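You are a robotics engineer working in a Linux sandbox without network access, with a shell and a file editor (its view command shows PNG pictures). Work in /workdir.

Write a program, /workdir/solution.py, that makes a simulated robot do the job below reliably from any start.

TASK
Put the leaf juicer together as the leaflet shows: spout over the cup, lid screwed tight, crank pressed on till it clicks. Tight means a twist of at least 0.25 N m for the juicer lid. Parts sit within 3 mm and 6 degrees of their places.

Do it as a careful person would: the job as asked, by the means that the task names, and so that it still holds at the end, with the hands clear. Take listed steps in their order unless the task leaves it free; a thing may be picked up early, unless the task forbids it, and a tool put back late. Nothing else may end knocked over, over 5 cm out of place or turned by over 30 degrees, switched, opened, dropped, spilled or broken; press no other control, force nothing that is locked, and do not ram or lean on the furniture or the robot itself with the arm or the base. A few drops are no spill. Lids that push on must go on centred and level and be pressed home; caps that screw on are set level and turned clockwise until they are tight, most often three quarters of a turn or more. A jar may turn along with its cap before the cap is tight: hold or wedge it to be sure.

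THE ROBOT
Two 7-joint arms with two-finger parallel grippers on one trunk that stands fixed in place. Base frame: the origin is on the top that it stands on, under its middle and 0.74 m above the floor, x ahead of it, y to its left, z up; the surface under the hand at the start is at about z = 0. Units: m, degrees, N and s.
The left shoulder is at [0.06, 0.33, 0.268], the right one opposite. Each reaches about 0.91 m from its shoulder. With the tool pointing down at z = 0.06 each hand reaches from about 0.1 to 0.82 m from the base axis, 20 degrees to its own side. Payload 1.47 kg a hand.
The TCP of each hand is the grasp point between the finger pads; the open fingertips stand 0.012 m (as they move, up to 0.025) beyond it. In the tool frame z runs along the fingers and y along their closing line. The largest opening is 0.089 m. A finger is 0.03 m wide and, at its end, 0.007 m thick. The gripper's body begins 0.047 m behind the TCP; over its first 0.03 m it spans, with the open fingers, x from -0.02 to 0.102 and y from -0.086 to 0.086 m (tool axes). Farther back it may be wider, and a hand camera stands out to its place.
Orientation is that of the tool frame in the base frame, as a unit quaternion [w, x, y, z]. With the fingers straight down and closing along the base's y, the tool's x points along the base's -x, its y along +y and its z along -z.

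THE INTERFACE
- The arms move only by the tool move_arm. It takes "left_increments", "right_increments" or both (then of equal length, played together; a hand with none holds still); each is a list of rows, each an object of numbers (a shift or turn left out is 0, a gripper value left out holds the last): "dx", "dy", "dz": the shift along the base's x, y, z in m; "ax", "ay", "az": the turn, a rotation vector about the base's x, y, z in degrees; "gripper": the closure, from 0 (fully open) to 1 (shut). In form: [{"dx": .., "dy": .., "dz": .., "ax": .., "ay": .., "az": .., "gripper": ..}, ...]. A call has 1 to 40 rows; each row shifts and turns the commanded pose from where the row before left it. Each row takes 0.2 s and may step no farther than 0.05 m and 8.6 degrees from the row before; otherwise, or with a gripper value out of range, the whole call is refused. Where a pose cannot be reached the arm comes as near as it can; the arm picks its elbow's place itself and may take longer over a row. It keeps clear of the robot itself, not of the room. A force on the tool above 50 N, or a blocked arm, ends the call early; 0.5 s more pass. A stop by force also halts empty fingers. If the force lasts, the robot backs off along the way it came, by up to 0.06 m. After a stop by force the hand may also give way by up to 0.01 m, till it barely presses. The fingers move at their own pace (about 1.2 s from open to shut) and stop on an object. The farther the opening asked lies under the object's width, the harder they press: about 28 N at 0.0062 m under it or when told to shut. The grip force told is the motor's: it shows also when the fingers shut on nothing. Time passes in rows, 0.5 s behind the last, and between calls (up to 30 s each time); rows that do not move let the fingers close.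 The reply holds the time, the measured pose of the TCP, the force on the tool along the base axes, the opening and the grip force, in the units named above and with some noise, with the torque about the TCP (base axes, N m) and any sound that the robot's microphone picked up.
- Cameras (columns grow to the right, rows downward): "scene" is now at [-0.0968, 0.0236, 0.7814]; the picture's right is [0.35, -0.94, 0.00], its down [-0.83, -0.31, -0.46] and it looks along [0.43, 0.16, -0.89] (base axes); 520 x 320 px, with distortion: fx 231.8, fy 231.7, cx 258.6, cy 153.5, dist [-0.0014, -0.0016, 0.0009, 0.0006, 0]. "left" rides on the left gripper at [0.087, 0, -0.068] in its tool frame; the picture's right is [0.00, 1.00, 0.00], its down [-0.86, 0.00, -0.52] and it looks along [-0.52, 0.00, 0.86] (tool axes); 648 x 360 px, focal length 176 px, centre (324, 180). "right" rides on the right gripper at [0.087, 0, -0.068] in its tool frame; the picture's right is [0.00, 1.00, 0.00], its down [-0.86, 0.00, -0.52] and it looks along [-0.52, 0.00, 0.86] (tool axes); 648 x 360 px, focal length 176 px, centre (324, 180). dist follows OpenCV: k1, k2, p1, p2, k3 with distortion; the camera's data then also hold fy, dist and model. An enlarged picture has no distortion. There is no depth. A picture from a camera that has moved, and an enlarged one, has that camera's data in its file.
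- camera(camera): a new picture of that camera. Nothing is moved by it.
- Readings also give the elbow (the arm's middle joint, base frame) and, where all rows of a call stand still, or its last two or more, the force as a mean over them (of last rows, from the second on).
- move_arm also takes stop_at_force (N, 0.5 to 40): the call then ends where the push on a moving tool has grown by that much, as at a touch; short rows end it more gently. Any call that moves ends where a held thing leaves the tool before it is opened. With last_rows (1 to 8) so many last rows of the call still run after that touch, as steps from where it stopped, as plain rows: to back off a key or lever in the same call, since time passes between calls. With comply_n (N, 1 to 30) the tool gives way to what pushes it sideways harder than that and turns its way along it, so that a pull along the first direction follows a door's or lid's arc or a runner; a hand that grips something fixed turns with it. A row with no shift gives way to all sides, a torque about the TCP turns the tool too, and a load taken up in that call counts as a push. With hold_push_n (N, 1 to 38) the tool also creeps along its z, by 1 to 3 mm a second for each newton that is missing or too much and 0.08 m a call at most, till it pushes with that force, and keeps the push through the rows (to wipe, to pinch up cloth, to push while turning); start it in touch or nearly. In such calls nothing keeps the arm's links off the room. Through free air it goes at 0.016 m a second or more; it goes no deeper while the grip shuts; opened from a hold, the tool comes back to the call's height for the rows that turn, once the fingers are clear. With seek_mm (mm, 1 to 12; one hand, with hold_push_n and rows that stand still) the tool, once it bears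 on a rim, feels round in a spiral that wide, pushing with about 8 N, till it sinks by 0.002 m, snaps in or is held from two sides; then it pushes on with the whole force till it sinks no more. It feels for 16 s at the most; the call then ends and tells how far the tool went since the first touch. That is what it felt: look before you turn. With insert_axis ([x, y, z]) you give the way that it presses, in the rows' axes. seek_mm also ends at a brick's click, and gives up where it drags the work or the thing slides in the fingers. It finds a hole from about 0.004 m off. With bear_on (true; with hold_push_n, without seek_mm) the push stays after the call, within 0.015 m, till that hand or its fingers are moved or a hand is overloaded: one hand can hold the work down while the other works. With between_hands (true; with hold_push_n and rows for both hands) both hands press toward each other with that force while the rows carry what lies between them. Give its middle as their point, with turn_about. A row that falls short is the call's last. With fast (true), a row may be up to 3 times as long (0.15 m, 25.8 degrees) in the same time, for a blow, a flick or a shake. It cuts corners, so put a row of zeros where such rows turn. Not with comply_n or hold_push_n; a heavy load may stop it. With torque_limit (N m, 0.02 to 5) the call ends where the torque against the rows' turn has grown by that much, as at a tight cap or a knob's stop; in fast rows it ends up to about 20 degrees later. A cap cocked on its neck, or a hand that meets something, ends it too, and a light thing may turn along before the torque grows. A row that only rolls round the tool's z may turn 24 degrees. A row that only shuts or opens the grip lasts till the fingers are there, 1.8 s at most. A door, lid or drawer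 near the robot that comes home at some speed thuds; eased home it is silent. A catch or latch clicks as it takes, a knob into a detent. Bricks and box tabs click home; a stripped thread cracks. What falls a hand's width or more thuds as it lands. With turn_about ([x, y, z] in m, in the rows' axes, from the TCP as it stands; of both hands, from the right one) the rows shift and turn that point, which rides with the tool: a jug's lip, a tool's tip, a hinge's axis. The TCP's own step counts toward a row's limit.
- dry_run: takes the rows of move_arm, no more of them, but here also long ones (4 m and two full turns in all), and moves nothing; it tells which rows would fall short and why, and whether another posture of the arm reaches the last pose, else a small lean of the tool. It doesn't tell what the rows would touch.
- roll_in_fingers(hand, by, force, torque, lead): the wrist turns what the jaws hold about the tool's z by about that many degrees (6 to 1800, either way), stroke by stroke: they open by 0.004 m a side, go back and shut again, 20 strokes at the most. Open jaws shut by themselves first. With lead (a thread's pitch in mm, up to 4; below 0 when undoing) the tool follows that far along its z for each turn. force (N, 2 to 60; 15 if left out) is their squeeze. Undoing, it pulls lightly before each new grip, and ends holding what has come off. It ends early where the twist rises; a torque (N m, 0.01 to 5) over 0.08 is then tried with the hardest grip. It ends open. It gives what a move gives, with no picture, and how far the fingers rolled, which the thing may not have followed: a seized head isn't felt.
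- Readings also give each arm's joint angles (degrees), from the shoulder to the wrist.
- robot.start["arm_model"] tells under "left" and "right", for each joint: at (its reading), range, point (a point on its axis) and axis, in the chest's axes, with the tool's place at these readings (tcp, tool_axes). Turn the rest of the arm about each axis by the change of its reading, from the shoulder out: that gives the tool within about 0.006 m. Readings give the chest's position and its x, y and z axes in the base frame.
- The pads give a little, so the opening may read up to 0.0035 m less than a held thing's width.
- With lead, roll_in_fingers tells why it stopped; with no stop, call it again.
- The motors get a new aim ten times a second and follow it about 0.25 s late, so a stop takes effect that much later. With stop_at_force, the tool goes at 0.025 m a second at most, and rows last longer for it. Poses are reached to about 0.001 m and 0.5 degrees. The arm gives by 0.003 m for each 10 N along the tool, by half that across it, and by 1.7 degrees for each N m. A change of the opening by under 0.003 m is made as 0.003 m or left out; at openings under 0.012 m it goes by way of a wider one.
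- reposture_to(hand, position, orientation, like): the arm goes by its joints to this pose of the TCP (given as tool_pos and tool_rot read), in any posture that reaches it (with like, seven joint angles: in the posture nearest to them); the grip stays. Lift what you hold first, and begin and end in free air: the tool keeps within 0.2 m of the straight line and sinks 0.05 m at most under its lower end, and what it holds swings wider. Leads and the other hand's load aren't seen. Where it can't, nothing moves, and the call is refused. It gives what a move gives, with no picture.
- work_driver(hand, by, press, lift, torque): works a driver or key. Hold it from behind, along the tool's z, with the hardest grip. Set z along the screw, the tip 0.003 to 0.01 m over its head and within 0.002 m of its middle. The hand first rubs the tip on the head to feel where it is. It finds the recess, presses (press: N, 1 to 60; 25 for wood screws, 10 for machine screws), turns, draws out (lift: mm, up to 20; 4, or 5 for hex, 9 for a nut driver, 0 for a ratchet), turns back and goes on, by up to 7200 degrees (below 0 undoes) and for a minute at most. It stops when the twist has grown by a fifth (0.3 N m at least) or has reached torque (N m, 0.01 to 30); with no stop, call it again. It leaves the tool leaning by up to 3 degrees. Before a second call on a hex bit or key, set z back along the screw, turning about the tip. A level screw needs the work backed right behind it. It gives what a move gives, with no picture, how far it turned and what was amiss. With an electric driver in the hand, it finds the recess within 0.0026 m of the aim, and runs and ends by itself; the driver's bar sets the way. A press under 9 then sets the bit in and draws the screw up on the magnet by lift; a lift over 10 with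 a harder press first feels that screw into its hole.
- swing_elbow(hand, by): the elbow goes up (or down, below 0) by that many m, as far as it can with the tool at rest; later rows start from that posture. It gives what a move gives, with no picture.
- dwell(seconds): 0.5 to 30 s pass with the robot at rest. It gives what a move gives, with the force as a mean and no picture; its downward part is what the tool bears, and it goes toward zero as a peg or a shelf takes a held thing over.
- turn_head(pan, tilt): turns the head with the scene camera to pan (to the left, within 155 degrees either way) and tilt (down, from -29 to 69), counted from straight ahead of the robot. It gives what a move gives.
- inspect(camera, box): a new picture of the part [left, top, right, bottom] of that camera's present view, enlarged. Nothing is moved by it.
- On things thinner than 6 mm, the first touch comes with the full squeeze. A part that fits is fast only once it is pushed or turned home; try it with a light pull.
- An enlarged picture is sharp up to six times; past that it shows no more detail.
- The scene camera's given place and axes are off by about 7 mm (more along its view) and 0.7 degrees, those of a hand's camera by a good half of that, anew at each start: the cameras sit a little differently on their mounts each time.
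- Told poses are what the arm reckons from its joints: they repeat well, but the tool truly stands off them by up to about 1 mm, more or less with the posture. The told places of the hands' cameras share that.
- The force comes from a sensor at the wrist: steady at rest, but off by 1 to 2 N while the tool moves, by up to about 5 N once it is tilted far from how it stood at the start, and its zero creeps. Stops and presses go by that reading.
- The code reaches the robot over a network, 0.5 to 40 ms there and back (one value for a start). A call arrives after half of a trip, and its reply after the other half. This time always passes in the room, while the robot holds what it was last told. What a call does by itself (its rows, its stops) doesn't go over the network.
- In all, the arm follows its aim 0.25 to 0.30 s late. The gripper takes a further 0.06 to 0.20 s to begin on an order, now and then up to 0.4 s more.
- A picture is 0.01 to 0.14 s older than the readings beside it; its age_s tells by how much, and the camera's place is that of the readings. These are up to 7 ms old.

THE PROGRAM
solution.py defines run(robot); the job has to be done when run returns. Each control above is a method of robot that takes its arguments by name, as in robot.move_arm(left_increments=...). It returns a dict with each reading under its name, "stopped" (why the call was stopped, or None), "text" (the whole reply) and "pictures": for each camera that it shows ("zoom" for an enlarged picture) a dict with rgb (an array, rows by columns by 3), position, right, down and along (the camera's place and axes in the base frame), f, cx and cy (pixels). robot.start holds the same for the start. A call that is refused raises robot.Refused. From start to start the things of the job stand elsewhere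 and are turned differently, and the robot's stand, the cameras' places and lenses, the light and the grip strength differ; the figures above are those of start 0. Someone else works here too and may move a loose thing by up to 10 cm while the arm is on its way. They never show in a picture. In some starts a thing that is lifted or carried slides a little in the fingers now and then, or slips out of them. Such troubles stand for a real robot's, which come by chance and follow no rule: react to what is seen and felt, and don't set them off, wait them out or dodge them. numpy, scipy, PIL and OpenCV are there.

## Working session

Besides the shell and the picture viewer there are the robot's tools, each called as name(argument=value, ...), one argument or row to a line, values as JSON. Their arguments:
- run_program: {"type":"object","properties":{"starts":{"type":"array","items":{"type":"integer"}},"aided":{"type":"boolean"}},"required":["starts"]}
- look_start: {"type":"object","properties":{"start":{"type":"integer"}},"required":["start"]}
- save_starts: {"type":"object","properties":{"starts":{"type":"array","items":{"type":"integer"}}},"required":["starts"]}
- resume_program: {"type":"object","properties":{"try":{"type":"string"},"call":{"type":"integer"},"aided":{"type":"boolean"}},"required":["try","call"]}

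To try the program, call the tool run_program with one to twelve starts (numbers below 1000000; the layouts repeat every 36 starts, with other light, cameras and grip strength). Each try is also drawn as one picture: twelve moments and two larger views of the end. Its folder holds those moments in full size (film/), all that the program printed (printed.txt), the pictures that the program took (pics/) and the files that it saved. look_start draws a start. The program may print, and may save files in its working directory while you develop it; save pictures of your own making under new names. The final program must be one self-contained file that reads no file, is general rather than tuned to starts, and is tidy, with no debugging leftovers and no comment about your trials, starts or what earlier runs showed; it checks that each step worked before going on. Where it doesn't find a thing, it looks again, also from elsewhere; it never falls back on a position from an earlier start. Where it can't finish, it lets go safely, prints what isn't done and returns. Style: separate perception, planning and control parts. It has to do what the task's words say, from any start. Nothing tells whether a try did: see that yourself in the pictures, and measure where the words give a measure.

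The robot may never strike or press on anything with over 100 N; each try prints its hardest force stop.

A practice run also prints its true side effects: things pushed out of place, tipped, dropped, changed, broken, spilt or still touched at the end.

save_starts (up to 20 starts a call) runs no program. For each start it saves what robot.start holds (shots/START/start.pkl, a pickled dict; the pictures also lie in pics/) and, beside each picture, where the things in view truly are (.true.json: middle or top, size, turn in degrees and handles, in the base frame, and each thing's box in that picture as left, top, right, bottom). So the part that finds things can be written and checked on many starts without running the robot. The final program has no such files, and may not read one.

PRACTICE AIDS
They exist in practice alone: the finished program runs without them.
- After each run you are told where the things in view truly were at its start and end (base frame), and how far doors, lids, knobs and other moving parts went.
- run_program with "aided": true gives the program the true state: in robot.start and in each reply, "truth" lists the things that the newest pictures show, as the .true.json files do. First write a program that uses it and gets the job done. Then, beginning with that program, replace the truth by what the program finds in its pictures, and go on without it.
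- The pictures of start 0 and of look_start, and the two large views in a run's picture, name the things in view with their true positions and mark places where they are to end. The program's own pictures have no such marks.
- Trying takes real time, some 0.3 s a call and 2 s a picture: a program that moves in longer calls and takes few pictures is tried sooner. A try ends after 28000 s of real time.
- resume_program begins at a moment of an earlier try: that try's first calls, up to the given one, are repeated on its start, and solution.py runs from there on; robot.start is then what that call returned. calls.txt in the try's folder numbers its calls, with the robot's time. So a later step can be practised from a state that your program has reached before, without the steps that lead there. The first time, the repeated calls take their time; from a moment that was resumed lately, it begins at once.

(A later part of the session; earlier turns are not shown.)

resume_program(
  try="runs/010_start27",
  call=70,
  aided=true,
)

```text
start 27: the program ran to its end; ended at 262 s after 96 calls; force stops 0; side effects: none; picture: runs/014_start27/film.png
truly, at the start (base frame, m): juice cup middle [0.119, -0.211, 0.026], turned -173.0 degrees; foam sieve middle [0.259, -0.511, 0.012], turned 41.0 degrees; spouted bowl middle [0.307, 0.165, 0.035], turned 109.0 degrees; strainer basket middle [0.142, 0.182, 0.031], turned -19.0 degrees; seal ring middle [0.117, -0.028, 0.005], turned -15.0 degrees; juicer auger middle [0.365, -0.186, 0.053], turned 19.0 degrees; juicer lid middle [0.281, -0.382, 0.022], turned 159.0 degrees; juicer crank middle [0.387, -0.562, 0.011], turned -179.0 degrees; juicer leaflet middle [0.631, -0.216, 0.133], turned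 -79.0 degrees
truly, at the end (base frame, m): juice cup middle [0.1, -0.239, 0.026], turned 179.0 degrees; foam sieve middle [0.237, -0.24, 0.024], turned -165.0 degrees; spouted bowl middle [0.238, -0.191, 0.113], turned -90.0 degrees; seal ring middle [0.239, -0.175, 0.153], turned -27.0 degrees; juicer auger middle [0.239, -0.175, 0.152], turned 51.0 degrees; juicer lid middle [0.238, -0.175, 0.157], turned 117.0 degrees; juicer crank middle [0.239, -0.208, 0.211], turned -90.0 degrees; juicer leaflet middle [0.631, -0.216, 0.133], turned -79.0 degrees
st right [ 0.237 -0.175  0.3  ] want [ 41. -49.   0. 144.  -0.  85. -49.] got [ 41. -50.   0. 144.   0.  85. -49.] dq 53.0 t 1.9 err [-0.0007 -0.0001  0.    ]  ['stops so far: 1, the hardest at 50 N']
STOP stopped in row 8 (right hand): the force on the tool changed by as much as was asked; the commanded pose now lies on the row's line, as far along as the tool got
put juicer crank right [0.2374, -0.1751, 0.2204] F [-0.3, 0.0, 1.2] M [0.0, -0.03, 0.01] w 0.0216 g 28.6 q [40.6, -49.8, 0.5, 157.4, 0.2, 72.4, -48.8] stopped in row 8 (right hand): the force on the tool changed ['stops so far: 1, the hardest at 50 N']
   bottom at 0.1915
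push 6 right [0.2381, -0.1745, 0.22] F [-1.0, -1.0, 6.2] M [-0.07, 0.02, 0.01] w 0.0216 g 27.7 q [40.6, -49.5, 0.6, 157.4, 0.2, 72.3, -48.8]  ['stops so far: 1, the hardest at 50 N']
   truth juicer crank [0.238, -0.207, 0.212] -90.0 0 {'foot_top_z': [0.191, 0.234]}
push 10 right [0.238, -0.1743, 0.2199] F [-0.7, -0.8, 9.5] M [-0.07, 0.0, 0.0] w 0.0216 g 28.2 q [40.6, -49.8, 0.6, 157.5, 0.2, 72.1, -48.7]  ['stops so far: 1, the hardest at 50 N']
   truth juicer crank [0.238, -0.207, 0.212] -90.0 0 {'foot_top_z': [0.191, 0.233]}
push 15 right [0.2388, -0.1738, 0.2197] F [-1.8, -1.0, 14.8] M [-0.04, 0.09, 0.0] w 0.0216 g 27.6 q [40.6, -49.7, 0.5, 157.6, 0.3, 71.9, -48.9]  ['stops so far: 1, the hardest at 50 N']
   truth juicer crank [0.238, -0.206, 0.212] -90.0 0 {'foot_top_z': [0.191, 0.233]}
push 20 right [0.2393, -0.1732, 0.2194] F [-3.5, -2.8, 20.5] M [-0.1, 0.12, 0.01] w 0.0216 g 27.8 q [40.6, -49.5, 0.5, 157.6, 0.3, 71.6, -48.9]  ['stops so far: 1, the hardest at 50 N']
   truth juicer crank [0.239, -0.206, 0.212] -90.0 0 {'foot_top_z': [0.191, 0.233]}
push 25 right [0.2398, -0.1731, 0.2183] F [-4.7, -4.1, 25.0] M [-0.1, 0.2, 0.0] w 0.0216 g 28.0 q [40.6, -49.5, 0.5, 157.8, 0.3, 71.3, -48.9]  ['heard: snap', 'stops so far: 1, the hardest at 50 N']
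   truth juicer crank [0.24, -0.205, 0.211] -91.0 1 {'foot_top_z': [0.19, 0.233]}
push 30 right [0.2393, -0.1727, 0.2155] F [-4.0, -3.8, 28.1] M [-0.06, 0.21, 0.0] w 0.0216 g 27.7 q [40.7, -49.7, 0.5, 158.3, 0.4, 70.7, -48.9]  ['stops so far: 1, the hardest at 50 N']
   truth juicer crank [0.239, -0.205, 0.211] -90.0 1 {'foot_top_z': [0.19, 0.233]}
short right [ 0.239 -0.173  0.316] 0.0161 ["right joints allow a turn about the tool's z of: [280.0, -220.0]", 'stops so far: 1, the hardest at 50 N']
   truth juicer crank [0.239, -0.208, 0.211] -90.0 1 {'foot_top_z': [0.189, 0.233]}
```

```bash
cd /workdir; ls; ls src dev runs tmp; cat src/10_geometry.py; cat src/30_views.py
```

```text
dev
pics
runs
shots
solution.py
src
start0
tmp
dev:
e1.py
e10.py
e2.py
e3.py
e4.py
e5.py
e6.py
e7.py
e8.py
e9.py
kin0.py
mk.sh
mont.py
off.py
xlib.py

runs:
002_start1
004_start1
005_start27
006_start27
007_start27
008_start27
009_start27
010_start27
011_start27
012_start27
013_start27
014_start27

src:
10_geometry.py
30_views.py

tmp:
a.png
f1.py
f1b.py
k.py
k2.py
layouts.txt
par1.pkl
sheet.py
sheet0.png
sheet1.png
sheet2.png
import itertools

import cv2
import numpy as np
from scipy import ndimage
from scipy.spatial.transform import Rotation

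MM = 0.001
X_AXIS, Y_AXIS, Z_AXIS = np.eye(3)


# ======================================================================================
# Geometry: poses are 4 x 4 matrices, lengths are metres, angles are degrees
# ======================================================================================

def pose(position=(0, 0, 0), rotation=None):
    result = np.eye(4)
    result[:3, 3] = position
    if rotation is not None:
        result[:3, :3] = rotation
    return result


def shift(x=0.0, y=0.0, z=0.0):
    return pose((x, y, z))


def turn(axis, angle):
    return pose(rotation=Rotation.from_rotvec(np.multiply(axis, angle), degrees=True).as_matrix())


def flat_pose(x, y, z=0.0, yaw=0.0):
    return shift(x, y, z) @ turn(Z_AXIS, yaw)


def inverse(frame):
    return pose(-frame[:3, :3].T @ frame[:3, 3], frame[:3, :3].T)


def apply(frame, points):
    return np.asarray(points) @ frame[:3, :3].T + frame[:3, 3]


def twist_pose(twist):
    """Pose of a small motion: three shifts, then a rotation vector in radians."""
    return pose(twist[:3], Rotation.from_rotvec(twist[3:]).as_matrix())


def yaw_of(frame):
    return np.degrees(np.arctan2(frame[1, 0], frame[0, 0]))


def tilt_of(frame):
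    return np.degrees(np.arccos(np.clip(frame[2, 2], -1, 1)))


def angle_between(first, second):
    return np.degrees(Rotation.from_matrix(first[:3, :3].T @ second[:3, :3]).magnitude())


def distance(first, second):
    return np.linalg.norm(first[:3, 3] - second[:3, 3])


def wrap(angle):
    return (angle + 180.0) % 360.0 - 180.0


def unit(vectors):
    return vectors / (np.linalg.norm(vectors, axis=-1, keepdims=True) + 1e-12)


def blend(first, second, share):
    """The pose that lies this share of the straight way from the first to the second."""
    spin = Rotation.from_matrix(second[:3, :3] @ first[:3, :3].T).as_rotvec()
    return pose(first[:3, 3] + share * (second[:3, 3] - first[:3, 3]),
                Rotation.from_rotvec(share * spin).as_matrix() @ first[:3, :3])


class Lathe:
    """A solid of revolution about a line along z, from its (radius, z) profile in mm.

    The profile runs up the outside first. Only the corners listed in `creases` show as edges.
    """

    def __init__(self, profile, at=(0, 0), creases=None):
        self.profile = np.array(profile, float) * MM
        self.origin = np.array([*at, 0.0]) * MM
        chosen = range(len(profile)) if creases is None else creases
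        self.circles = {tuple(self.profile[i]) for i in chosen if self.profile[i, 0] > 0}

    def edges(self, eye, spacing):
        """Points, tangents and outward nudges along the creases and the outline seen from eye."""
        found = []
        for radius, z in sorted(self.circles):
            phi = np.linspace(0, 2 * np.pi, int(2 * np.pi * radius / spacing) + 4, endpoint=False)
            radial = np.c_[np.cos(phi), np.sin(phi), 0 * phi]
            found.append((radius * radial + z * Z_AXIS, np.cross(Z_AXIS, radial), 0 * radial))
        eye = eye - self.origin
        for (r0, z0), (r1, z1) in zip(self.profile, self.profile[1:]):
            if z1 - z0 < 2 * MM:
                continue
            cosine = (r0 + (r1 - r0) / (z1 - z0) * (eye[2] - z0)) / (np.hypot(*eye[:2]) + 1e-9)
            if abs(cosine) >= 1:
                continue
            count = int((z1 - z0) / spacing) + 1
            share = (np.arange(count)[:, None] + 0.5) / count
            for side in (-1, 1):
                phi = np.arctan2(eye[1], eye[0]) + side * np.arccos(cosine)
                radial = np.array([np.cos(phi), np.sin(phi), 0])
                foot, along = r0 * radial + z0 * Z_AXIS, (r1 - r0) * radial + (z1 - z0) * Z_AXIS
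                found.append((foot + share * along, np.tile(unit(along), (count, 1)),
                              np.tile(0.2 * MM * radial, (count, 1))))
        return [(points + self.origin, tangents, nudges) for points, tangents, nudges in found]

    def first_hit(self, starts, rays, beyond):
        """How far each unit ray runs until it meets the surface, farther than `beyond`."""
        starts = starts - self.origin
        nearest = np.full(len(rays), np.inf)
        aa = (rays[:, :2] ** 2).sum(1)
        ab = (rays[:, :2] * starts[:, :2]).sum(1)
        bb = (starts[:, :2] ** 2).sum(1)
        with np.errstate(divide="ignore", invalid="ignore"):
            for (r0, z0), (r1, z1) in zip(self.profile, self.profile[1:]):
                if abs(z1 - z0) < 1e-7:
                    t = (z0 - starts[:, 2]) / rays[:, 2]
                    squared = aa * t * t + 2 * ab * t + bb
                    hits = [(t, (squared >= min(r0, r1) ** 2) & (squared <= max(r0, r1) ** 2))]
                else:
                    slope = (r1 - r0) / (z1 - z0)
                    width, growth = r0 + slope * (starts[:, 2] - z0), slope * rays[:, 2]
                    a, b = aa - growth ** 2, ab - width * growth
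                    root = np.sqrt(b * b - a * (bb - width ** 2))
                    hits = [(t, abs(starts[:, 2] + t * rays[:, 2] - (z0 + z1) / 2) <= abs(z1 - z0) / 2)
                            for t in ((-b - root) / a, (-b + root) / a)]
                for t, inside in hits:
                    nearest = np.where(inside & (t > beyond) & (t < nearest), t, nearest)
        return nearest

    def skin(self, spacing):
        """Points all over the outside."""
        points = []
        for (r0, z0), (r1, z1) in zip(self.profile, self.profile[1:]):
            for share in np.linspace(0, 1, int(np.hypot(r1 - r0, z1 - z0) / spacing) + 2):
                radius, z = r0 + share * (r1 - r0), z0 + share * (z1 - z0)
                phi = np.linspace(0, 2 * np.pi, int(2 * np.pi * radius / spacing) + 1, endpoint=False)
                points.append(np.c_[radius * np.cos(phi), radius * np.sin(phi), z + 0 * phi])
        return np.vstack(points) + self.origin


class Block:
    """A box from its x, y and z spans in mm. Its edges along the axes in `creases` show."""

    def __init__(self, x, y, z, creases="xyz"):
        self.low, self.high = np.sort(np.array([x, y, z], float)).T * MM
        self.creases = creases

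    def edges(self, eye, spacing):
        found = []
        for axis in map("xyz".index, self.creases):
            length = self.high[axis] - self.low[axis]
            count = int(length / spacing) + 1
            steps = (np.arange(count)[:, None] + 0.5) / count * length * np.eye(3)[axis]
            for corner in itertools.product(*[(self.low[i],) if i == axis else (self.low[i], self.high[i])
                                              for i in range(3)]):
                found.append((corner + steps, np.tile(np.eye(3)[axis], (count, 1)), 0 * steps))
        return found

    def first_hit(self, starts, rays, beyond):
        with np.errstate(divide="ignore", invalid="ignore"):
            low, high = (self.low - starts) / rays, (self.high - starts) / rays
            enter, leave = np.minimum(low, high).max(1), np.maximum(low, high).min(1)
        return np.where((leave > enter) & (leave > beyond), np.maximum(enter, beyond), np.inf)

    def skin(self, spacing):
        axes = [np.linspace(a, b, int((b - a) / spacing) + 2) for a, b in zip(self.low, self.high)]
        points = np.stack(np.meshgrid(*axes), -1).reshape(-1, 3)
        return points[((points == self.low) | (points == self.high)).any(1)]


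class Lines:
    """Straight edges, given by their ends in mm, that belong to no solid of their own."""

    def __init__(self, *loops):
        self.ends = [(np.multiply(a, MM), np.multiply(b, MM)) for loop in loops for a, b in zip(loop, loop[1:])]

    def edges(self, eye, spacing):
        found = []
        for start, end in self.ends:
            count = int(np.linalg.norm(end - start) / spacing) + 1
            points = start + (np.arange(count)[:, None] + 0.5) / count * (end - start)
            found.append((points, np.tile(unit(end - start), (count, 1)), 0 * points))
        return found


class Shape:
    """Solids that move as one. A clear shape hides nothing, not even its own far edges."""

    def __init__(self, *solids, lines=None, clear=False):
        self.solids, self.clear = solids, clear
        self.drawn = solids + ((lines,) if lines else ())

    def first_hit(self, frame, starts, rays, beyond=0.0):
        starts, rays = apply(inverse(frame), starts), rays @ frame[:3, :3]
        starts = np.broadcast_to(starts, rays.shape)
        return np.min([solid.first_hit(starts, rays, beyond) for solid in self.solids], axis=0)

    def visible_edges(self, frame, eye, spacing, others=()):
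        """Edge points and tangents, in the shape's frame, that neither it nor the others hide."""
        pieces = [piece for solid in self.drawn for piece in solid.edges(apply(inverse(frame), eye), spacing)]
        points, tangents, nudges = map(np.vstack, zip(*pieces))
        starts = apply(frame, points + nudges)
        rays, lengths = unit(eye - starts), np.linalg.norm(eye - starts, axis=1)
        seen = np.ones(len(points), bool)
        for shape, placed in ((self, frame), *others):
            if not shape.clear:
                seen &= shape.first_hit(placed, starts, rays, 0.3 * MM) > lengths
        return points[seen], tangents[seen]

    def skin(self, spacing):
        points = np.vstack([solid.skin(spacing) for solid in self.solids])
        return points[np.unique(np.round(points / (0.7 * spacing)), axis=0, return_index=True)[1]]


# ======================================================================================
# Perception: pictures, and fitting shapes to their edges
# ======================================================================================

class Lens:
    """How a camera truly sits, relative to the place that is told for it."""

    def __init__(self):
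        self.correction = np.eye(4)


class View:
    """A picture with its camera, and with the robot's solids that may hide things in it."""

    def __init__(self, picture, lens, screens=()):
        axes = np.column_stack([picture["right"], picture["down"], picture["along"]])
        self.told = pose(picture["position"], Rotation.from_matrix(axes).as_matrix())
        self.lens, self.screens = lens, list(screens)
        self.rgb = np.asarray(picture["rgb"])
        self.size = np.array(self.rgb.shape[1::-1])
        self.focal = np.array([picture["f"], picture.get("fy") or picture["f"]])
        self.centre = np.array([picture["cx"], picture["cy"]]) - 0.5
        self.tones = cv2.GaussianBlur(np.log(self.rgb.astype(np.float32) + 25), (0, 0), 0.8)
        self._grain = {}

    @property
    def frame(self):
        return self.told @ self.lens.correction

    @property
    def eye(self):
        return self.frame[:3, 3]

    def project(self, points):
        local = apply(inverse(self.frame), points)
        return local[..., :2] / np.maximum(local[..., 2:], 1e-3) * self.focal + self.centre

    def rays(self, pixels):
        flat = (np.asarray(pixels) - self.centre) / self.focal
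        return unit(np.concatenate([flat, np.ones_like(flat[..., :1])], -1)) @ self.frame[:3, :3].T

    def on_plane(self, pixels, z=0.0):
        rays = self.rays(pixels)
        return self.eye + rays * (z - self.eye[2]) / np.minimum(rays[..., 2:], -1e-3)

    def shows(self, pixels, margin=2):
        return ((pixels >= margin) & (pixels < self.size - 1 - margin)).all(-1)

    def pixel_size(self, point):
        return max(apply(inverse(self.frame), point)[2], 0.02) / self.focal[0]

    def normals(self, points, tangents):
        """Pixels of edge points, and the directions across the edges there."""
        pixels = self.project(points)
        along = unit(self.project(points + 0.1 * MM * tangents) - pixels)
        return pixels, np.stack([-along[..., 1], along[..., 0]], -1)

    def grain(self, blur):
        """Edge directions as doubled angles: of length near 1 on a clear edge, near 0 on a plain area."""
        if blur not in self._grain:
            dx, dy = (cv2.Sobel(self.tones, cv2.CV_32F, *order, scale=0.125) for order in ((1, 0), (0, 1)))
            xx, xy, yy = (cv2.GaussianBlur((a * b).sum(2), (0, 0), 0.7) for a, b in ((dx, dx), (dx, dy), (dy, dy)))
            floor = max(4 * float(np.median(xx + yy)), 1e-4)
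            field = np.dstack([xx - yy, 2 * xy]) / (xx + yy + floor)[..., None]
            self._grain[blur] = cv2.GaussianBlur(field, (0, 0), blur) if blur else field
        return self._grain[blur]

    def edge_support(self, pixels, normals, blur=0):
        """How well the picture's edges agree with these, from -1 to 1; 0 outside the picture."""
        inside = self.shows(pixels)
        index = np.where(inside[..., None], np.rint(pixels), 0).astype(int)
        grain = self.grain(blur)[index[..., 1], index[..., 0]]
        nx, ny = normals[..., 0], normals[..., 1]
        return inside * (grain[..., 0] * (nx * nx - ny * ny) + grain[..., 1] * 2 * nx * ny)

    def nearest_edges(self, pixels, normals, reach):
        """Offsets along the normals to the best edge within reach (in pixels), and how clear each is."""
        offsets = np.arange(-reach - 1.5, reach + 1.6, 0.5)
        tangents = np.c_[normals[:, 1], -normals[:, 0]]
        profile = 0
        for aside in (-2, 0, 2):
            grid = ((pixels + aside * tangents)[:, None] + offsets[:, None] * normals[:, None]).astype(np.float32)
            profile = profile + cv2.remap(self.tones, grid, None, cv2.INTER_CUBIC, borderMode=cv2.BORDER_REPLICATE) / 3
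        slope = np.linalg.norm(profile[:, 2:] - profile[:, :-2], axis=2)
        before, here, after = slope[:, :-2], slope[:, 1:-1], slope[:, 2:]
        clarity = here ** 2 / (here ** 2 + 0.02 ** 2)
        merit = ((here >= before) & (here > after)) * clarity * here ** 0.25 / (1 + (offsets[2:-2] / reach) ** 2)
        rows, best = np.arange(len(pixels)), merit.argmax(1)
        a, b, c = before[rows, best], here[rows, best], after[rows, best]
        fine = np.clip(0.25 * (c - a) / np.maximum(2 * b - a - c, 1e-6), -0.25, 0.25)
        return offsets[2:-2][best] + fine, clarity[rows, best] * (merit[rows, best] > 0)
```

```bash
cd /workdir; cat dev/xlib.py dev/kin0.py dev/off.py dev/mont.py dev/mk.sh; cat tmp/f1.py
```

```text
import numpy as np, pickle, cv2
from scipy.spatial.transform import Rotation as Rot
def Rz(a): return Rot.from_euler('z',a,degrees=True).as_matrix()
def Ry(a): return Rot.from_euler('y',a,degrees=True).as_matrix()
def Rx(a): return Rot.from_euler('x',a,degrees=True).as_matrix()
DOWN=np.diag([-1.,1,-1])
def down(yaw,pitch=0): return Rz(yaw)@Ry(-pitch)@DOWN
def q2R(q): return Rot.from_quat([q[1],q[2],q[3],q[0]]).as_matrix()
def R2q(R):
    q=Rot.from_matrix(R).as_quat(); return [float(q[3]),float(q[0]),float(q[1]),float(q[2])]
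class X:
    def __init__(s,robot):
        s.r=robot; s.st=robot.start; s.log=[]; s.truth={}
        s.upd(robot.start)
    def upd(s,r):
        if 'left_tool_pos' in r: s.st=r
        for t in r.get('truth') or []: s.truth[t['name']]=t
        return r
    def pose(s,h): return np.array(s.st[h+'_tool_pos']),q2R(s.st[h+'_tool_rot'])
    def rows(s,h,p,R,step=0.04,ang=8,g=None):
        p0,R0=s.pose(h)
        if R is None: R=R0
        rv=Rot.from_matrix(R@R0.T).as_rotvec(degrees=True); d=np.array(p)-p0
        n=int(max(1,np.ceil(np.linalg.norm(d)/step),np.ceil(np.linalg.norm(rv)/ang)))
        rows=[dict(zip(('dx','dy','dz','ax','ay','az'),map(float,np.r_[d,rv]/n))) for _ in range(n)]
        if g is not None: rows[0]['gripper']=g
        return rows
    def go(s,h,p,R=None,step=0.04,ang=8,g=None,**kw):
        rows=s.rows(h,p,R,step,ang,g)
        for i in range(0,len(rows),40):
            r=s.upd(s.r.move_arm(**{h+'_increments':rows[i:i+40]},**kw))
            if r['stopped']: print('STOP',r['stopped']); break
        e=np.linalg.norm(s.pose(h)[0]-p)
        if e>0.003 and not kw: print('short',h,np.round(p,3),round(e,4), s.extra(r))
        return r
    def extra(s,r):
        return [l for l in r['text'].split('\n') if not l.startswith(('left_','right_','chest','head','clock'))]
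    def rel(s,h,d,**kw): return s.go(h,s.pose(h)[0]+np.array(d),None,**kw)
    def grip(s,h,w):
        g=float(np.clip(1-w/0.0888,0,1))
        return s.upd(s.r.move_arm(**{h+'_increments':[{'gripper':g}]}))
    def keep(s,p,name,cam):
        p=dict(p); p['name']=name; p['cam']=cam
        p['st']={k:v for k,v in s.st.items() if k not in('pictures','text','arm_model','truth')}
        p['truth']=dict(s.truth)
        s.log.append(p); return p
    def pic(s,cam,name=''):
        r=s.upd(s.r.camera(camera=cam)); return s.keep(r['pictures'][cam],name,cam)
    def campose(s,h):
        p,R=s.pose(h)
        a=np.radians(31.13)
        return p+R@[0.087,0,-0.068], R@np.array([[0,1,0],[-np.cos(a),0,-np.sin(a)],[-np.sin(a),0,np.cos(a)]]).T
    def zoom(s,h,P,rad,name=''):
        c,Rc=s.campose(h); v=Rc.T@(np.array(P)-c)
        u=176.2*v[:2]/v[2]+[324,180]; hh=max(30,176.2*rad/v[2]*np.linalg.norm(v)/v[2])
        box=[max(0,u[0]-hh*1.8),max(0,u[1]-hh),min(648,u[0]+hh*1.8),min(360,u[1]+hh)]
        r=s.upd(s.r.inspect(camera=h,box=[int(b) for b in box])); return s.keep(r['pictures']['zoom'],name,h)
    def view(s,h,P,yaw,pitch,dist):
        R=down(yaw,pitch); a=np.radians(31.13)
        al=R@[-np.sin(a),0,np.cos(a)]
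        return np.array(P)-al*dist-R@[0.087,0,-0.068],R
    def save(s):
        pickle.dump(s.log,open('log.pkl','wb'))
    def show(s,h,tag=''):
        st=s.st; print(tag,h,st[h+'_tool_pos'],'F',st[h+'_ft_force'],'M',st[h+'_moment'],'w',st[h+'_opening'],'g',st[h+'_grasp_force'],'q',st[h+'_joint angles'],(st['stopped'] or '')[:60],[l for l in s.extra(st) if 'allow' not in l and not l.startswith('stopped')])
AM={'left': {'at': [33.89, -6.86, 18.41, 98.37, 2.13, 88.14, -128.01], 'range': [[-175.0, 175.0], [-116.0, 118.0], [-175.0, 175.0], [-3.0, 181.0], [-175.0, 175.0], [-95.0, 178.0], [-175.0, 175.0]], 'point': [[0.06, 0.33, 0.0], [0.06, 0.33, 0.0], [0.031, 0.3495, 0.2909], [0.0628, 0.3082, 0.2969], [0.2723, 0.0342, 0.3632], [0.2723, 0.0342, 0.3632], [0.319, -0.0257, 0.2662]], 'axis': [[0.0, 0.0, -1.0], [0.5576, 0.8301, 0.0], [0.0991, -0.0666, -0.9928], [0.7893, 0.6128, 0.0377], [-0.6139, 0.7887, 0.0324], [0.7892, 0.6142, 0.0006], [-0.0005, -0.0003, 1.0]], 'slides': [False, False, False, False, False, False, False], 'tcp': [0.3191, -0.0257, 0.1164], 'tool_axes': [[-1.0, 0.002, -0.0005], [0.002, 1.0, 0.0003], [0.0005, 0.0003, -1.0]]}, 'right': {'at': [-49.22, -38.49, 19.74, 128.43, 12.13, 88.42, 146.15], 'range': [[-175.0, 175.0], [-116.0, 118.0], [-175.0, 175.0], [-3.0, 181.0], [-175.0, 175.0], [-95.0, 178.0], [-175.0, 175.0]], 'point': [[0.06, -0.33, 0.0], [0.06, -0.33, 0.0], [-0.0591, -0.1919, 0.2294], [-0.0204, -0.2096, 0.2601], [0.2746, -0.3881, 0.3264], [0.2746, -0.3881, 0.3264], [0.3377, -0.4305, 0.2294]], 'axis': [[0.0, 0.0, 1.0], [0.7573, 0.6531, 0.0], [-0.4065, 0.4713, 0.7827], [0.5402, 0.8149, -0.2102], [0.8299, -0.5573, -0.0276], [0.5575, 0.8302, -0.0001], [-0.0001, -0.0001, -1.0]], 'slides': [False, False, False, False, False, False, False], 'tcp': [0.3377,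 -0.4305, 0.0796], 'tool_axes': [[-1.0, 0.0005, 0.0001], [0.0005, 1.0, -0.0001], [-0.0001, -0.0001, -1.0]]}}
def skew(a):
    return np.array([[0,-a[2],a[1]],[a[2],0,-a[0]],[-a[1],a[0],0]])
class Chain:
    def __init__(s,m,chest):
        P=np.array(m['point'])+chest;A=np.array(m['axis']);t=np.array(m['tcp'])+chest;T=np.array(m['tool_axes']).T
        A/=np.linalg.norm(A,axis=1)[:,None]
        for i in range(7):
            R=Rot.from_rotvec(-np.radians(m['at'][i])*A[i]).as_matrix()
            P[i+1:]=(P[i+1:]-P[i])@R.T+P[i]; A[i+1:]=A[i+1:]@R.T; t=R@(t-P[i])+P[i]; T=R@T
        s.P,s.A,s.t,s.T=P,A,t,Rot.from_matrix(T).as_matrix()
        s.K=np.array([skew(a) for a in A]); s.K2=s.K@s.K
        s.lo,s.hi=np.radians(m['range']).T
    def frames(s,q):
        N=len(q); R=np.empty((N,8,3,3)); t=np.zeros((N,8,3)); R[:,0]=np.eye(3)
        for i in range(7):
            r=np.eye(3)+np.sin(q[:,i])[:,None,None]*s.K[i]+(1-np.cos(q[:,i]))[:,None,None]*s.K2[i]
            R[:,i+1]=R[:,i]@r; t[:,i+1]=t[:,i]+(R[:,i]-R[:,i+1])@s.P[i]
        return R,t
    def fk(s,q,jac=False):
        R,t=s.frames(q); p=R[:,7]@s.t+t[:,7]; T=R[:,7]@s.T
        if not jac: return p,T
        a=np.einsum('nijk,ik->nij',R[:,:7],s.A); o=np.einsum('nijk,ik->nij',R[:,:7],s.P)+t[:,:7]
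        return p,T,np.concatenate([np.cross(a,p[:,None]-o),a],2).transpose(0,2,1)
    def ik(s,p,T,q,it=40,j3=None):
        q=np.array(q,float)
        for _ in range(it):
            pp,TT,J=s.fk(q,True)
            e=np.c_[p-pp,Rot.from_matrix(T@TT.transpose(0,2,1)).as_rotvec()]
            if j3 is not None: J[:,:,2]=0
            d=(J.transpose(0,2,1)@np.linalg.solve(J@J.transpose(0,2,1)+1e-4*np.eye(6),e[...,None]))[...,0]
            d*=np.minimum(1,0.4/(abs(d).max(1,keepdims=True)+1e-9)); q=q+d
        q=(q+np.pi)%(2*np.pi)-np.pi
        return q,np.linalg.norm(e,axis=1)
    def nat(s,p,T,j3=0):
        sg=s.A[0,2]; az=np.arctan2(p[1]-s.P[0,1],p[0]-s.P[0,0])
        yaw=np.arctan2(T[1,0],T[0,0])
        q=np.array([[sg*az-np.radians(j3),0,np.radians(j3),2,0,1,((sg*(az-yaw))+np.pi)%(2*np.pi)-np.pi]])
        q,e=s.ik(np.array([p]),np.array([T]),q,j3=j3); return np.degrees(q[0]),e[0]
def chains(x):
    return {h:Chain(AM[h],np.array([0,0,0.268])) for h in('left','right')}
def post(x,h,p,R,j3=0):
    q,e=x.ch[h].nat(np.array(p),R,j3)
    t0=x.st['clock']; q0=np.array(x.st[h+'_joint angles'])
    try:
        r=x.upd(x.r.reposture_to(hand=h,position=[float(v) for v in p],orientation=R2q(R),like=[float(v) for v in q]))
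        print('post',h,np.round(p,3),'want',np.round(q),'got',np.round(x.st[h+'_joint angles']),'dq',np.round(abs(q-q0).max()),'t',round(x.st['clock']-t0,1),'err',np.round(x.pose(h)[0]-p,4),r['stopped'] or '',[l for l in x.extra(r) if 'allow' not in l])
    except x.r.Refused as ex: print('post refused',h,np.round(p,3),np.round(q),ex)

def tip(w): return 0.012-0.04204+np.sqrt(0.055**2-(w/2-0.0089)**2)
class Job:
    def __init__(s,robot):
        s.x=X(robot); s.x.ch=chains(s.x); s.x.upd(robot.dwell(seconds=0.5)); s.x.upd(robot.camera(camera='scene'))
    def C(s,n): return np.array(s.x.truth[n]['centre'])
    def tr(s,n): t=s.x.truth[n]; print('   truth',n,t['centre'],t['yaw'],t['tilt'],{k:v for k,v in t.items() if k not in('centre','yaw','tilt','name','size')})
    def exact(s,h,p,R): s.x.go(h,p,R); s.x.go(h,p,R)
    def pick(s,h,n,P,ztip,w,yaw,ask=0):
        x=s.x; c=s.C(n)
        post(x,h,[P[0],P[1],0.2],down(yaw))
        x.grip(h,min(0.0888,w+0.02))
        s.exact(h,[P[0],P[1],ztip+tip(w)],down(yaw))
        x.grip(h,ask); x.show(h,'pick '+n); z=x.pose(h)[0][2]
        x.go(h,[P[0],P[1],0.2],down(yaw))
        x.zoom(h,np.array([P[0],P[1],0.2-z+c[2]]),0.04,n+' own')
        return z
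    def put(s,h,n,P,zb,z0,yaw,w,above,v=None,zt=0.3,rel=True,f=4):
        x=s.x
        p=x.pose(h)[0]; x.go(h,[p[0],p[1],zt])
        post(x,h,[P[0],P[1],zt],down(yaw))
        s.exact(h,[P[0],P[1],z0+zb+above],down(yaw))
        if v: x.zoom(v,np.array([P[0],P[1],zb+above+0.01]),0.045,n+' above')
        x.go(h,[P[0],P[1],z0+zb-0.006],down(yaw),step=0.004,stop_at_force=f); x.show(h,'put '+n)
        print('   bottom at',x.pose(h)[0][2]-z0)
        if not rel: return
        x.grip(h,w+0.012)
        x.go(h,[P[0],P[1],zt],down(yaw))
        x.zoom(h,np.array([P[0],P[1],zb+0.03]),0.045,n+' after'); s.tr(n)
        if v: x.zoom(v,np.array([P[0],P[1],zb+0.03]),0.045,n+' after')
import sys,pickle,glob
for f in ('10_geometry','30_views'): exec(open(f'/workdir/src/{f}.py').read())
sys.path.insert(0,'/workdir/dev')
from mont import mont
np.set_printoptions(precision=2,suppress=True,linewidth=170)
def load(run): return pickle.load(open(glob.glob(f'/workdir/runs/{run:03d}_*/log.pkl')[0],'rb'))
def overlay(v,items,scale=2,crop=None):
    im=cv2.resize(v.rgb[:,:,::-1],None,fx=scale,fy=scale,interpolation=cv2.INTER_CUBIC)
    al=[]
    for sh,fr in items:
        P,T=sh.visible_edges(fr,v.eye,5*v.pixel_size(fr[:3,3]),v.screens+[i for i in items if i[0] is not sh])
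        uv=(v.project(apply(fr,P))+0.5)*scale-0.5; al.append(uv)
        for u in uv[v.shows(uv/scale)]: cv2.circle(im,(int(u[0]*16),int(u[1]*16)),12,(255,255,0),-1,cv2.LINE_AA,4)
    if crop:
        uv=np.vstack(al); lo=np.maximum(uv.min(0)-20,0).astype(int); hi=(uv.max(0)+20).astype(int); im=im[lo[1]:hi[1],lo[0]:hi[0]]
    return im
from scipy.optimize import least_squares
def dimfit(build,par,free,reaches=(8,5,3,2,2),verbose=True):
    """build(par)->list of (view,shape,frame[,others]); sets lens corrections. free: {name:sigma}"""
    par=dict(par); names=list(free); p0=np.array([par[n] for n in names],float); sig=np.array([free[n] for n in names],float)
    from scipy.spatial import cKDTree
    def alledges(v,sh,fr,sp):
        P,T,_=map(np.vstack,zip(*[pc for s in sh.drawn for pc in s.edges(apply(inverse(fr),v.eye),sp)]))
        return apply(fr,P),T@fr[:3,:3].T
    for reach in reaches:
        obs=[]
        for it in build(par):
            v,sh,fr=it[:3]; sp=5*v.pixel_size(fr[:3,3])
            P,T=sh.visible_edges(fr,v.eye,sp,list(v.screens)+list(it[3:]))
            P=apply(fr,P);T=T@fr[:3,:3].T
            uv,n=v.normals(P,T); ok=v.shows(uv,4); P,T,uv,n=P[ok],T[ok],uv[ok],n[ok]
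            d,cl=v.nearest_edges(uv,n,reach); obs.append((P,T,uv,n,d,cl,sp,fr))
        def disp(p):
            out=[]
            for it,(P,T,uv,n,d,cl,sp,fr0) in zip(build(p),obs):
                v,sh,fr=it[:3]; Q,U=alledges(v,sh,fr,sp)
                P2=apply(fr@inverse(fr0),P)
                k=cKDTree(np.c_[Q,0.003*abs(U)]).query(np.c_[P2,0.003*abs(T)])[1]
                Q=Q[k]+U[k]*((P2-Q[k])*U[k]).sum(1,keepdims=True)
                out.append(((v.project(Q)-uv)*n).sum(1))
            return np.concatenate(out)
        J=np.array([disp({**par,nm:par[nm]+0.02})/0.02 for nm in names]).T
        d=np.concatenate([o[4] for o in obs]); cl=np.concatenate([o[5] for o in obs])
        x=np.zeros(len(names)); cur=np.array([par[n] for n in names])
        for k in range(15):
            r=d-J@x; c=max(reach*0.7**k,0.8); w=cl/(1+(r/c)**2)**2
            H=J.T@(J*w[:,None])*0.1+np.diag(1/sig**2)
            x=np.linalg.solve(H,J.T@(w*d)*0.1+(p0-cur)/sig**2)
        for n_,xx in zip(names,x): par[n_]+=xx
    build(par); sd=np.sqrt(np.diag(np.linalg.inv(H)))
    if verbose:
        print('inl',np.mean((abs(r)<0.8)&(cl>0.5)).round(2),'  '.join(f'{n}={par[n]:.2f}({s:.2f})' for n,s in zip(names,sd)))
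    return par
def corr(p,k='c'): return twist_pose(np.array([p[f'{k}{i}'] for i in range(6)])*0.001)
import sys,pickle,cv2,numpy as np
def mont(ims,cols,out,scale=1):
    h=max(i.shape[0] for i in ims); w=max(i.shape[1] for i in ims)
    ims=[cv2.copyMakeBorder(i,0,h-i.shape[0],0,w-i.shape[1],0) for i in ims]
    while len(ims)%cols: ims.append(np.zeros_like(ims[0]))
    m=np.vstack([np.hstack(ims[i:i+cols]) for i in range(0,len(ims),cols)])
    if scale!=1: m=cv2.resize(m,None,fx=scale,fy=scale,interpolation=cv2.INTER_AREA if scale<1 else cv2.INTER_CUBIC)
    cv2.imwrite(out,m)
if __name__=='__main__':
    log=pickle.load(open(sys.argv[1]+'/log.pkl','rb'))
    idx=eval(sys.argv[2]) if len(sys.argv)>2 else range(len(log))
    cols=int(sys.argv[3]) if len(sys.argv)>3 else 3
    ims=[]
    for i in idx:
        im=log[i]['rgb'][:,:,::-1].copy(); cv2.putText(im,f"{i} {log[i]['name']}",(4,16),0,0.5,(0,255,255),1); ims.append(im)
    mont(ims,cols,'/workdir/tmp/a.png',float(sys.argv[4]) if len(sys.argv)>4 else 1)
#!/bin/sh
cat /workdir/dev/xlib.py /workdir/dev/kin0.py "$1" > /workdir/solution.py
exec(open('/workdir/dev/off.py').read())
L=load(8); lens=Lens()
V=[View(p,lens) for p in L]
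def sq(a,z): return [(a,a,z),(-a,a,z),(-a,-a,z),(a,-a,z),(a,a,z)]
def base(p):
    o,i,h,f,t=p['o'],p['i'],p['h'],p['f'],p['t']
    sc=[Lathe([(p['sr'],t),(p['sr2'],p['sh']),(0,p['sh'])],at=(x,y)) for x in (p['s0'],p['s1']) for y in (p['sy'],-p['sy'])]
    return Shape(Block((p['x0'],p['x1']),(-p['py'],p['py']),(0,t),'xy'),Block((-o,o),(-o,o),(t,f),''),
      *[Block((-o,o),(s*i,s*o),(f,h),'') for s in(1,-1)],*[Block((s*i,s*o),(-o,o),(f,h),'') for s in(1,-1)],
      Lathe([(p['ro'],t),(p['ro'],p['rh']),(p['ri'],p['rh']),(p['ri'],t)],at=(p['rx'],0)),*sc,
      lines=Lines(sq(o,h),sq(i,h),sq(i,f),sq(o,t),*[[(a*o,b*o,t),(a*o,b*o,h)] for a in(1,-1) for b in(1,-1)]))
def ring(p): return Shape(Lathe([(p['Ro'],0),(p['Ro'],p['Rh']),(p['Ri'],p['Rh']),(p['Ri'],0),(p['Ro'],0)]))
def cup(p): return Shape(Lathe([(0,0),(p['Cb'],0),(p['Co'],p['Ch']),(p['Ci'],p['Ch']),(p['Ci'],p['Cf']),(0,p['Cf'])]),clear=True)
def bowl(p): return Shape(Lathe([(0,p['Bb']),(p['Bo'],p['Bb']),(p['Bo'],p['Bh']),(p['Bi'],p['Bh']),(p['Bi'],p['Bf']),(0,p['Bf'])]))
def build(p):
    lens.correction=corr(p)
    F=flat_pose(p['bx']*MM,p['by']*MM,0,p['byaw']); B=base(p)
    out=[(V[i],B,F) for i in (0,2,3,4,6)]
    out+=[(V[i],ring(p),flat_pose(p['Rx']*MM,p['Ry']*MM)) for i in (10,11,12)]
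    if p.get('more'):
        out+=[(V[i],cup(p),flat_pose(p['Cx']*MM,p['Cy']*MM)) for i in (2,4,6,7,8)]
        out+=[(V[i],bowl(p),flat_pose(p['Bx']*MM,p['By']*MM)) for i in (13,14,15)]
    return out
par=dict(c0=0,c1=-3,c2=0,c3=0,c4=0,c5=0,bx=237,by=-175,byaw=-90,o=26,i=18.5,h=90,f=80,t=12,x0=-58,x1=112,py=48,s0=-48,s1=102,sy=38,sr=4.5,sr2=3,sh=14,ro=30,ri=27,rh=16,rx=66,Ro=26,Ri=23,Rh=10,Rx=117,Ry=-28,
 Cb=26,Co=26,Ci=24,Ch=52,Cf=3,Cx=119,Cy=-211,Bb=10,Bo=25.5,Bi=22.5,Bh=70,Bf=14,Bx=312.2,By=150)
if __name__=='__main__':
  mont([overlay(v,[(s,f)],1) for v,s,f in build(par)],3,'/workdir/tmp/a.png')
```

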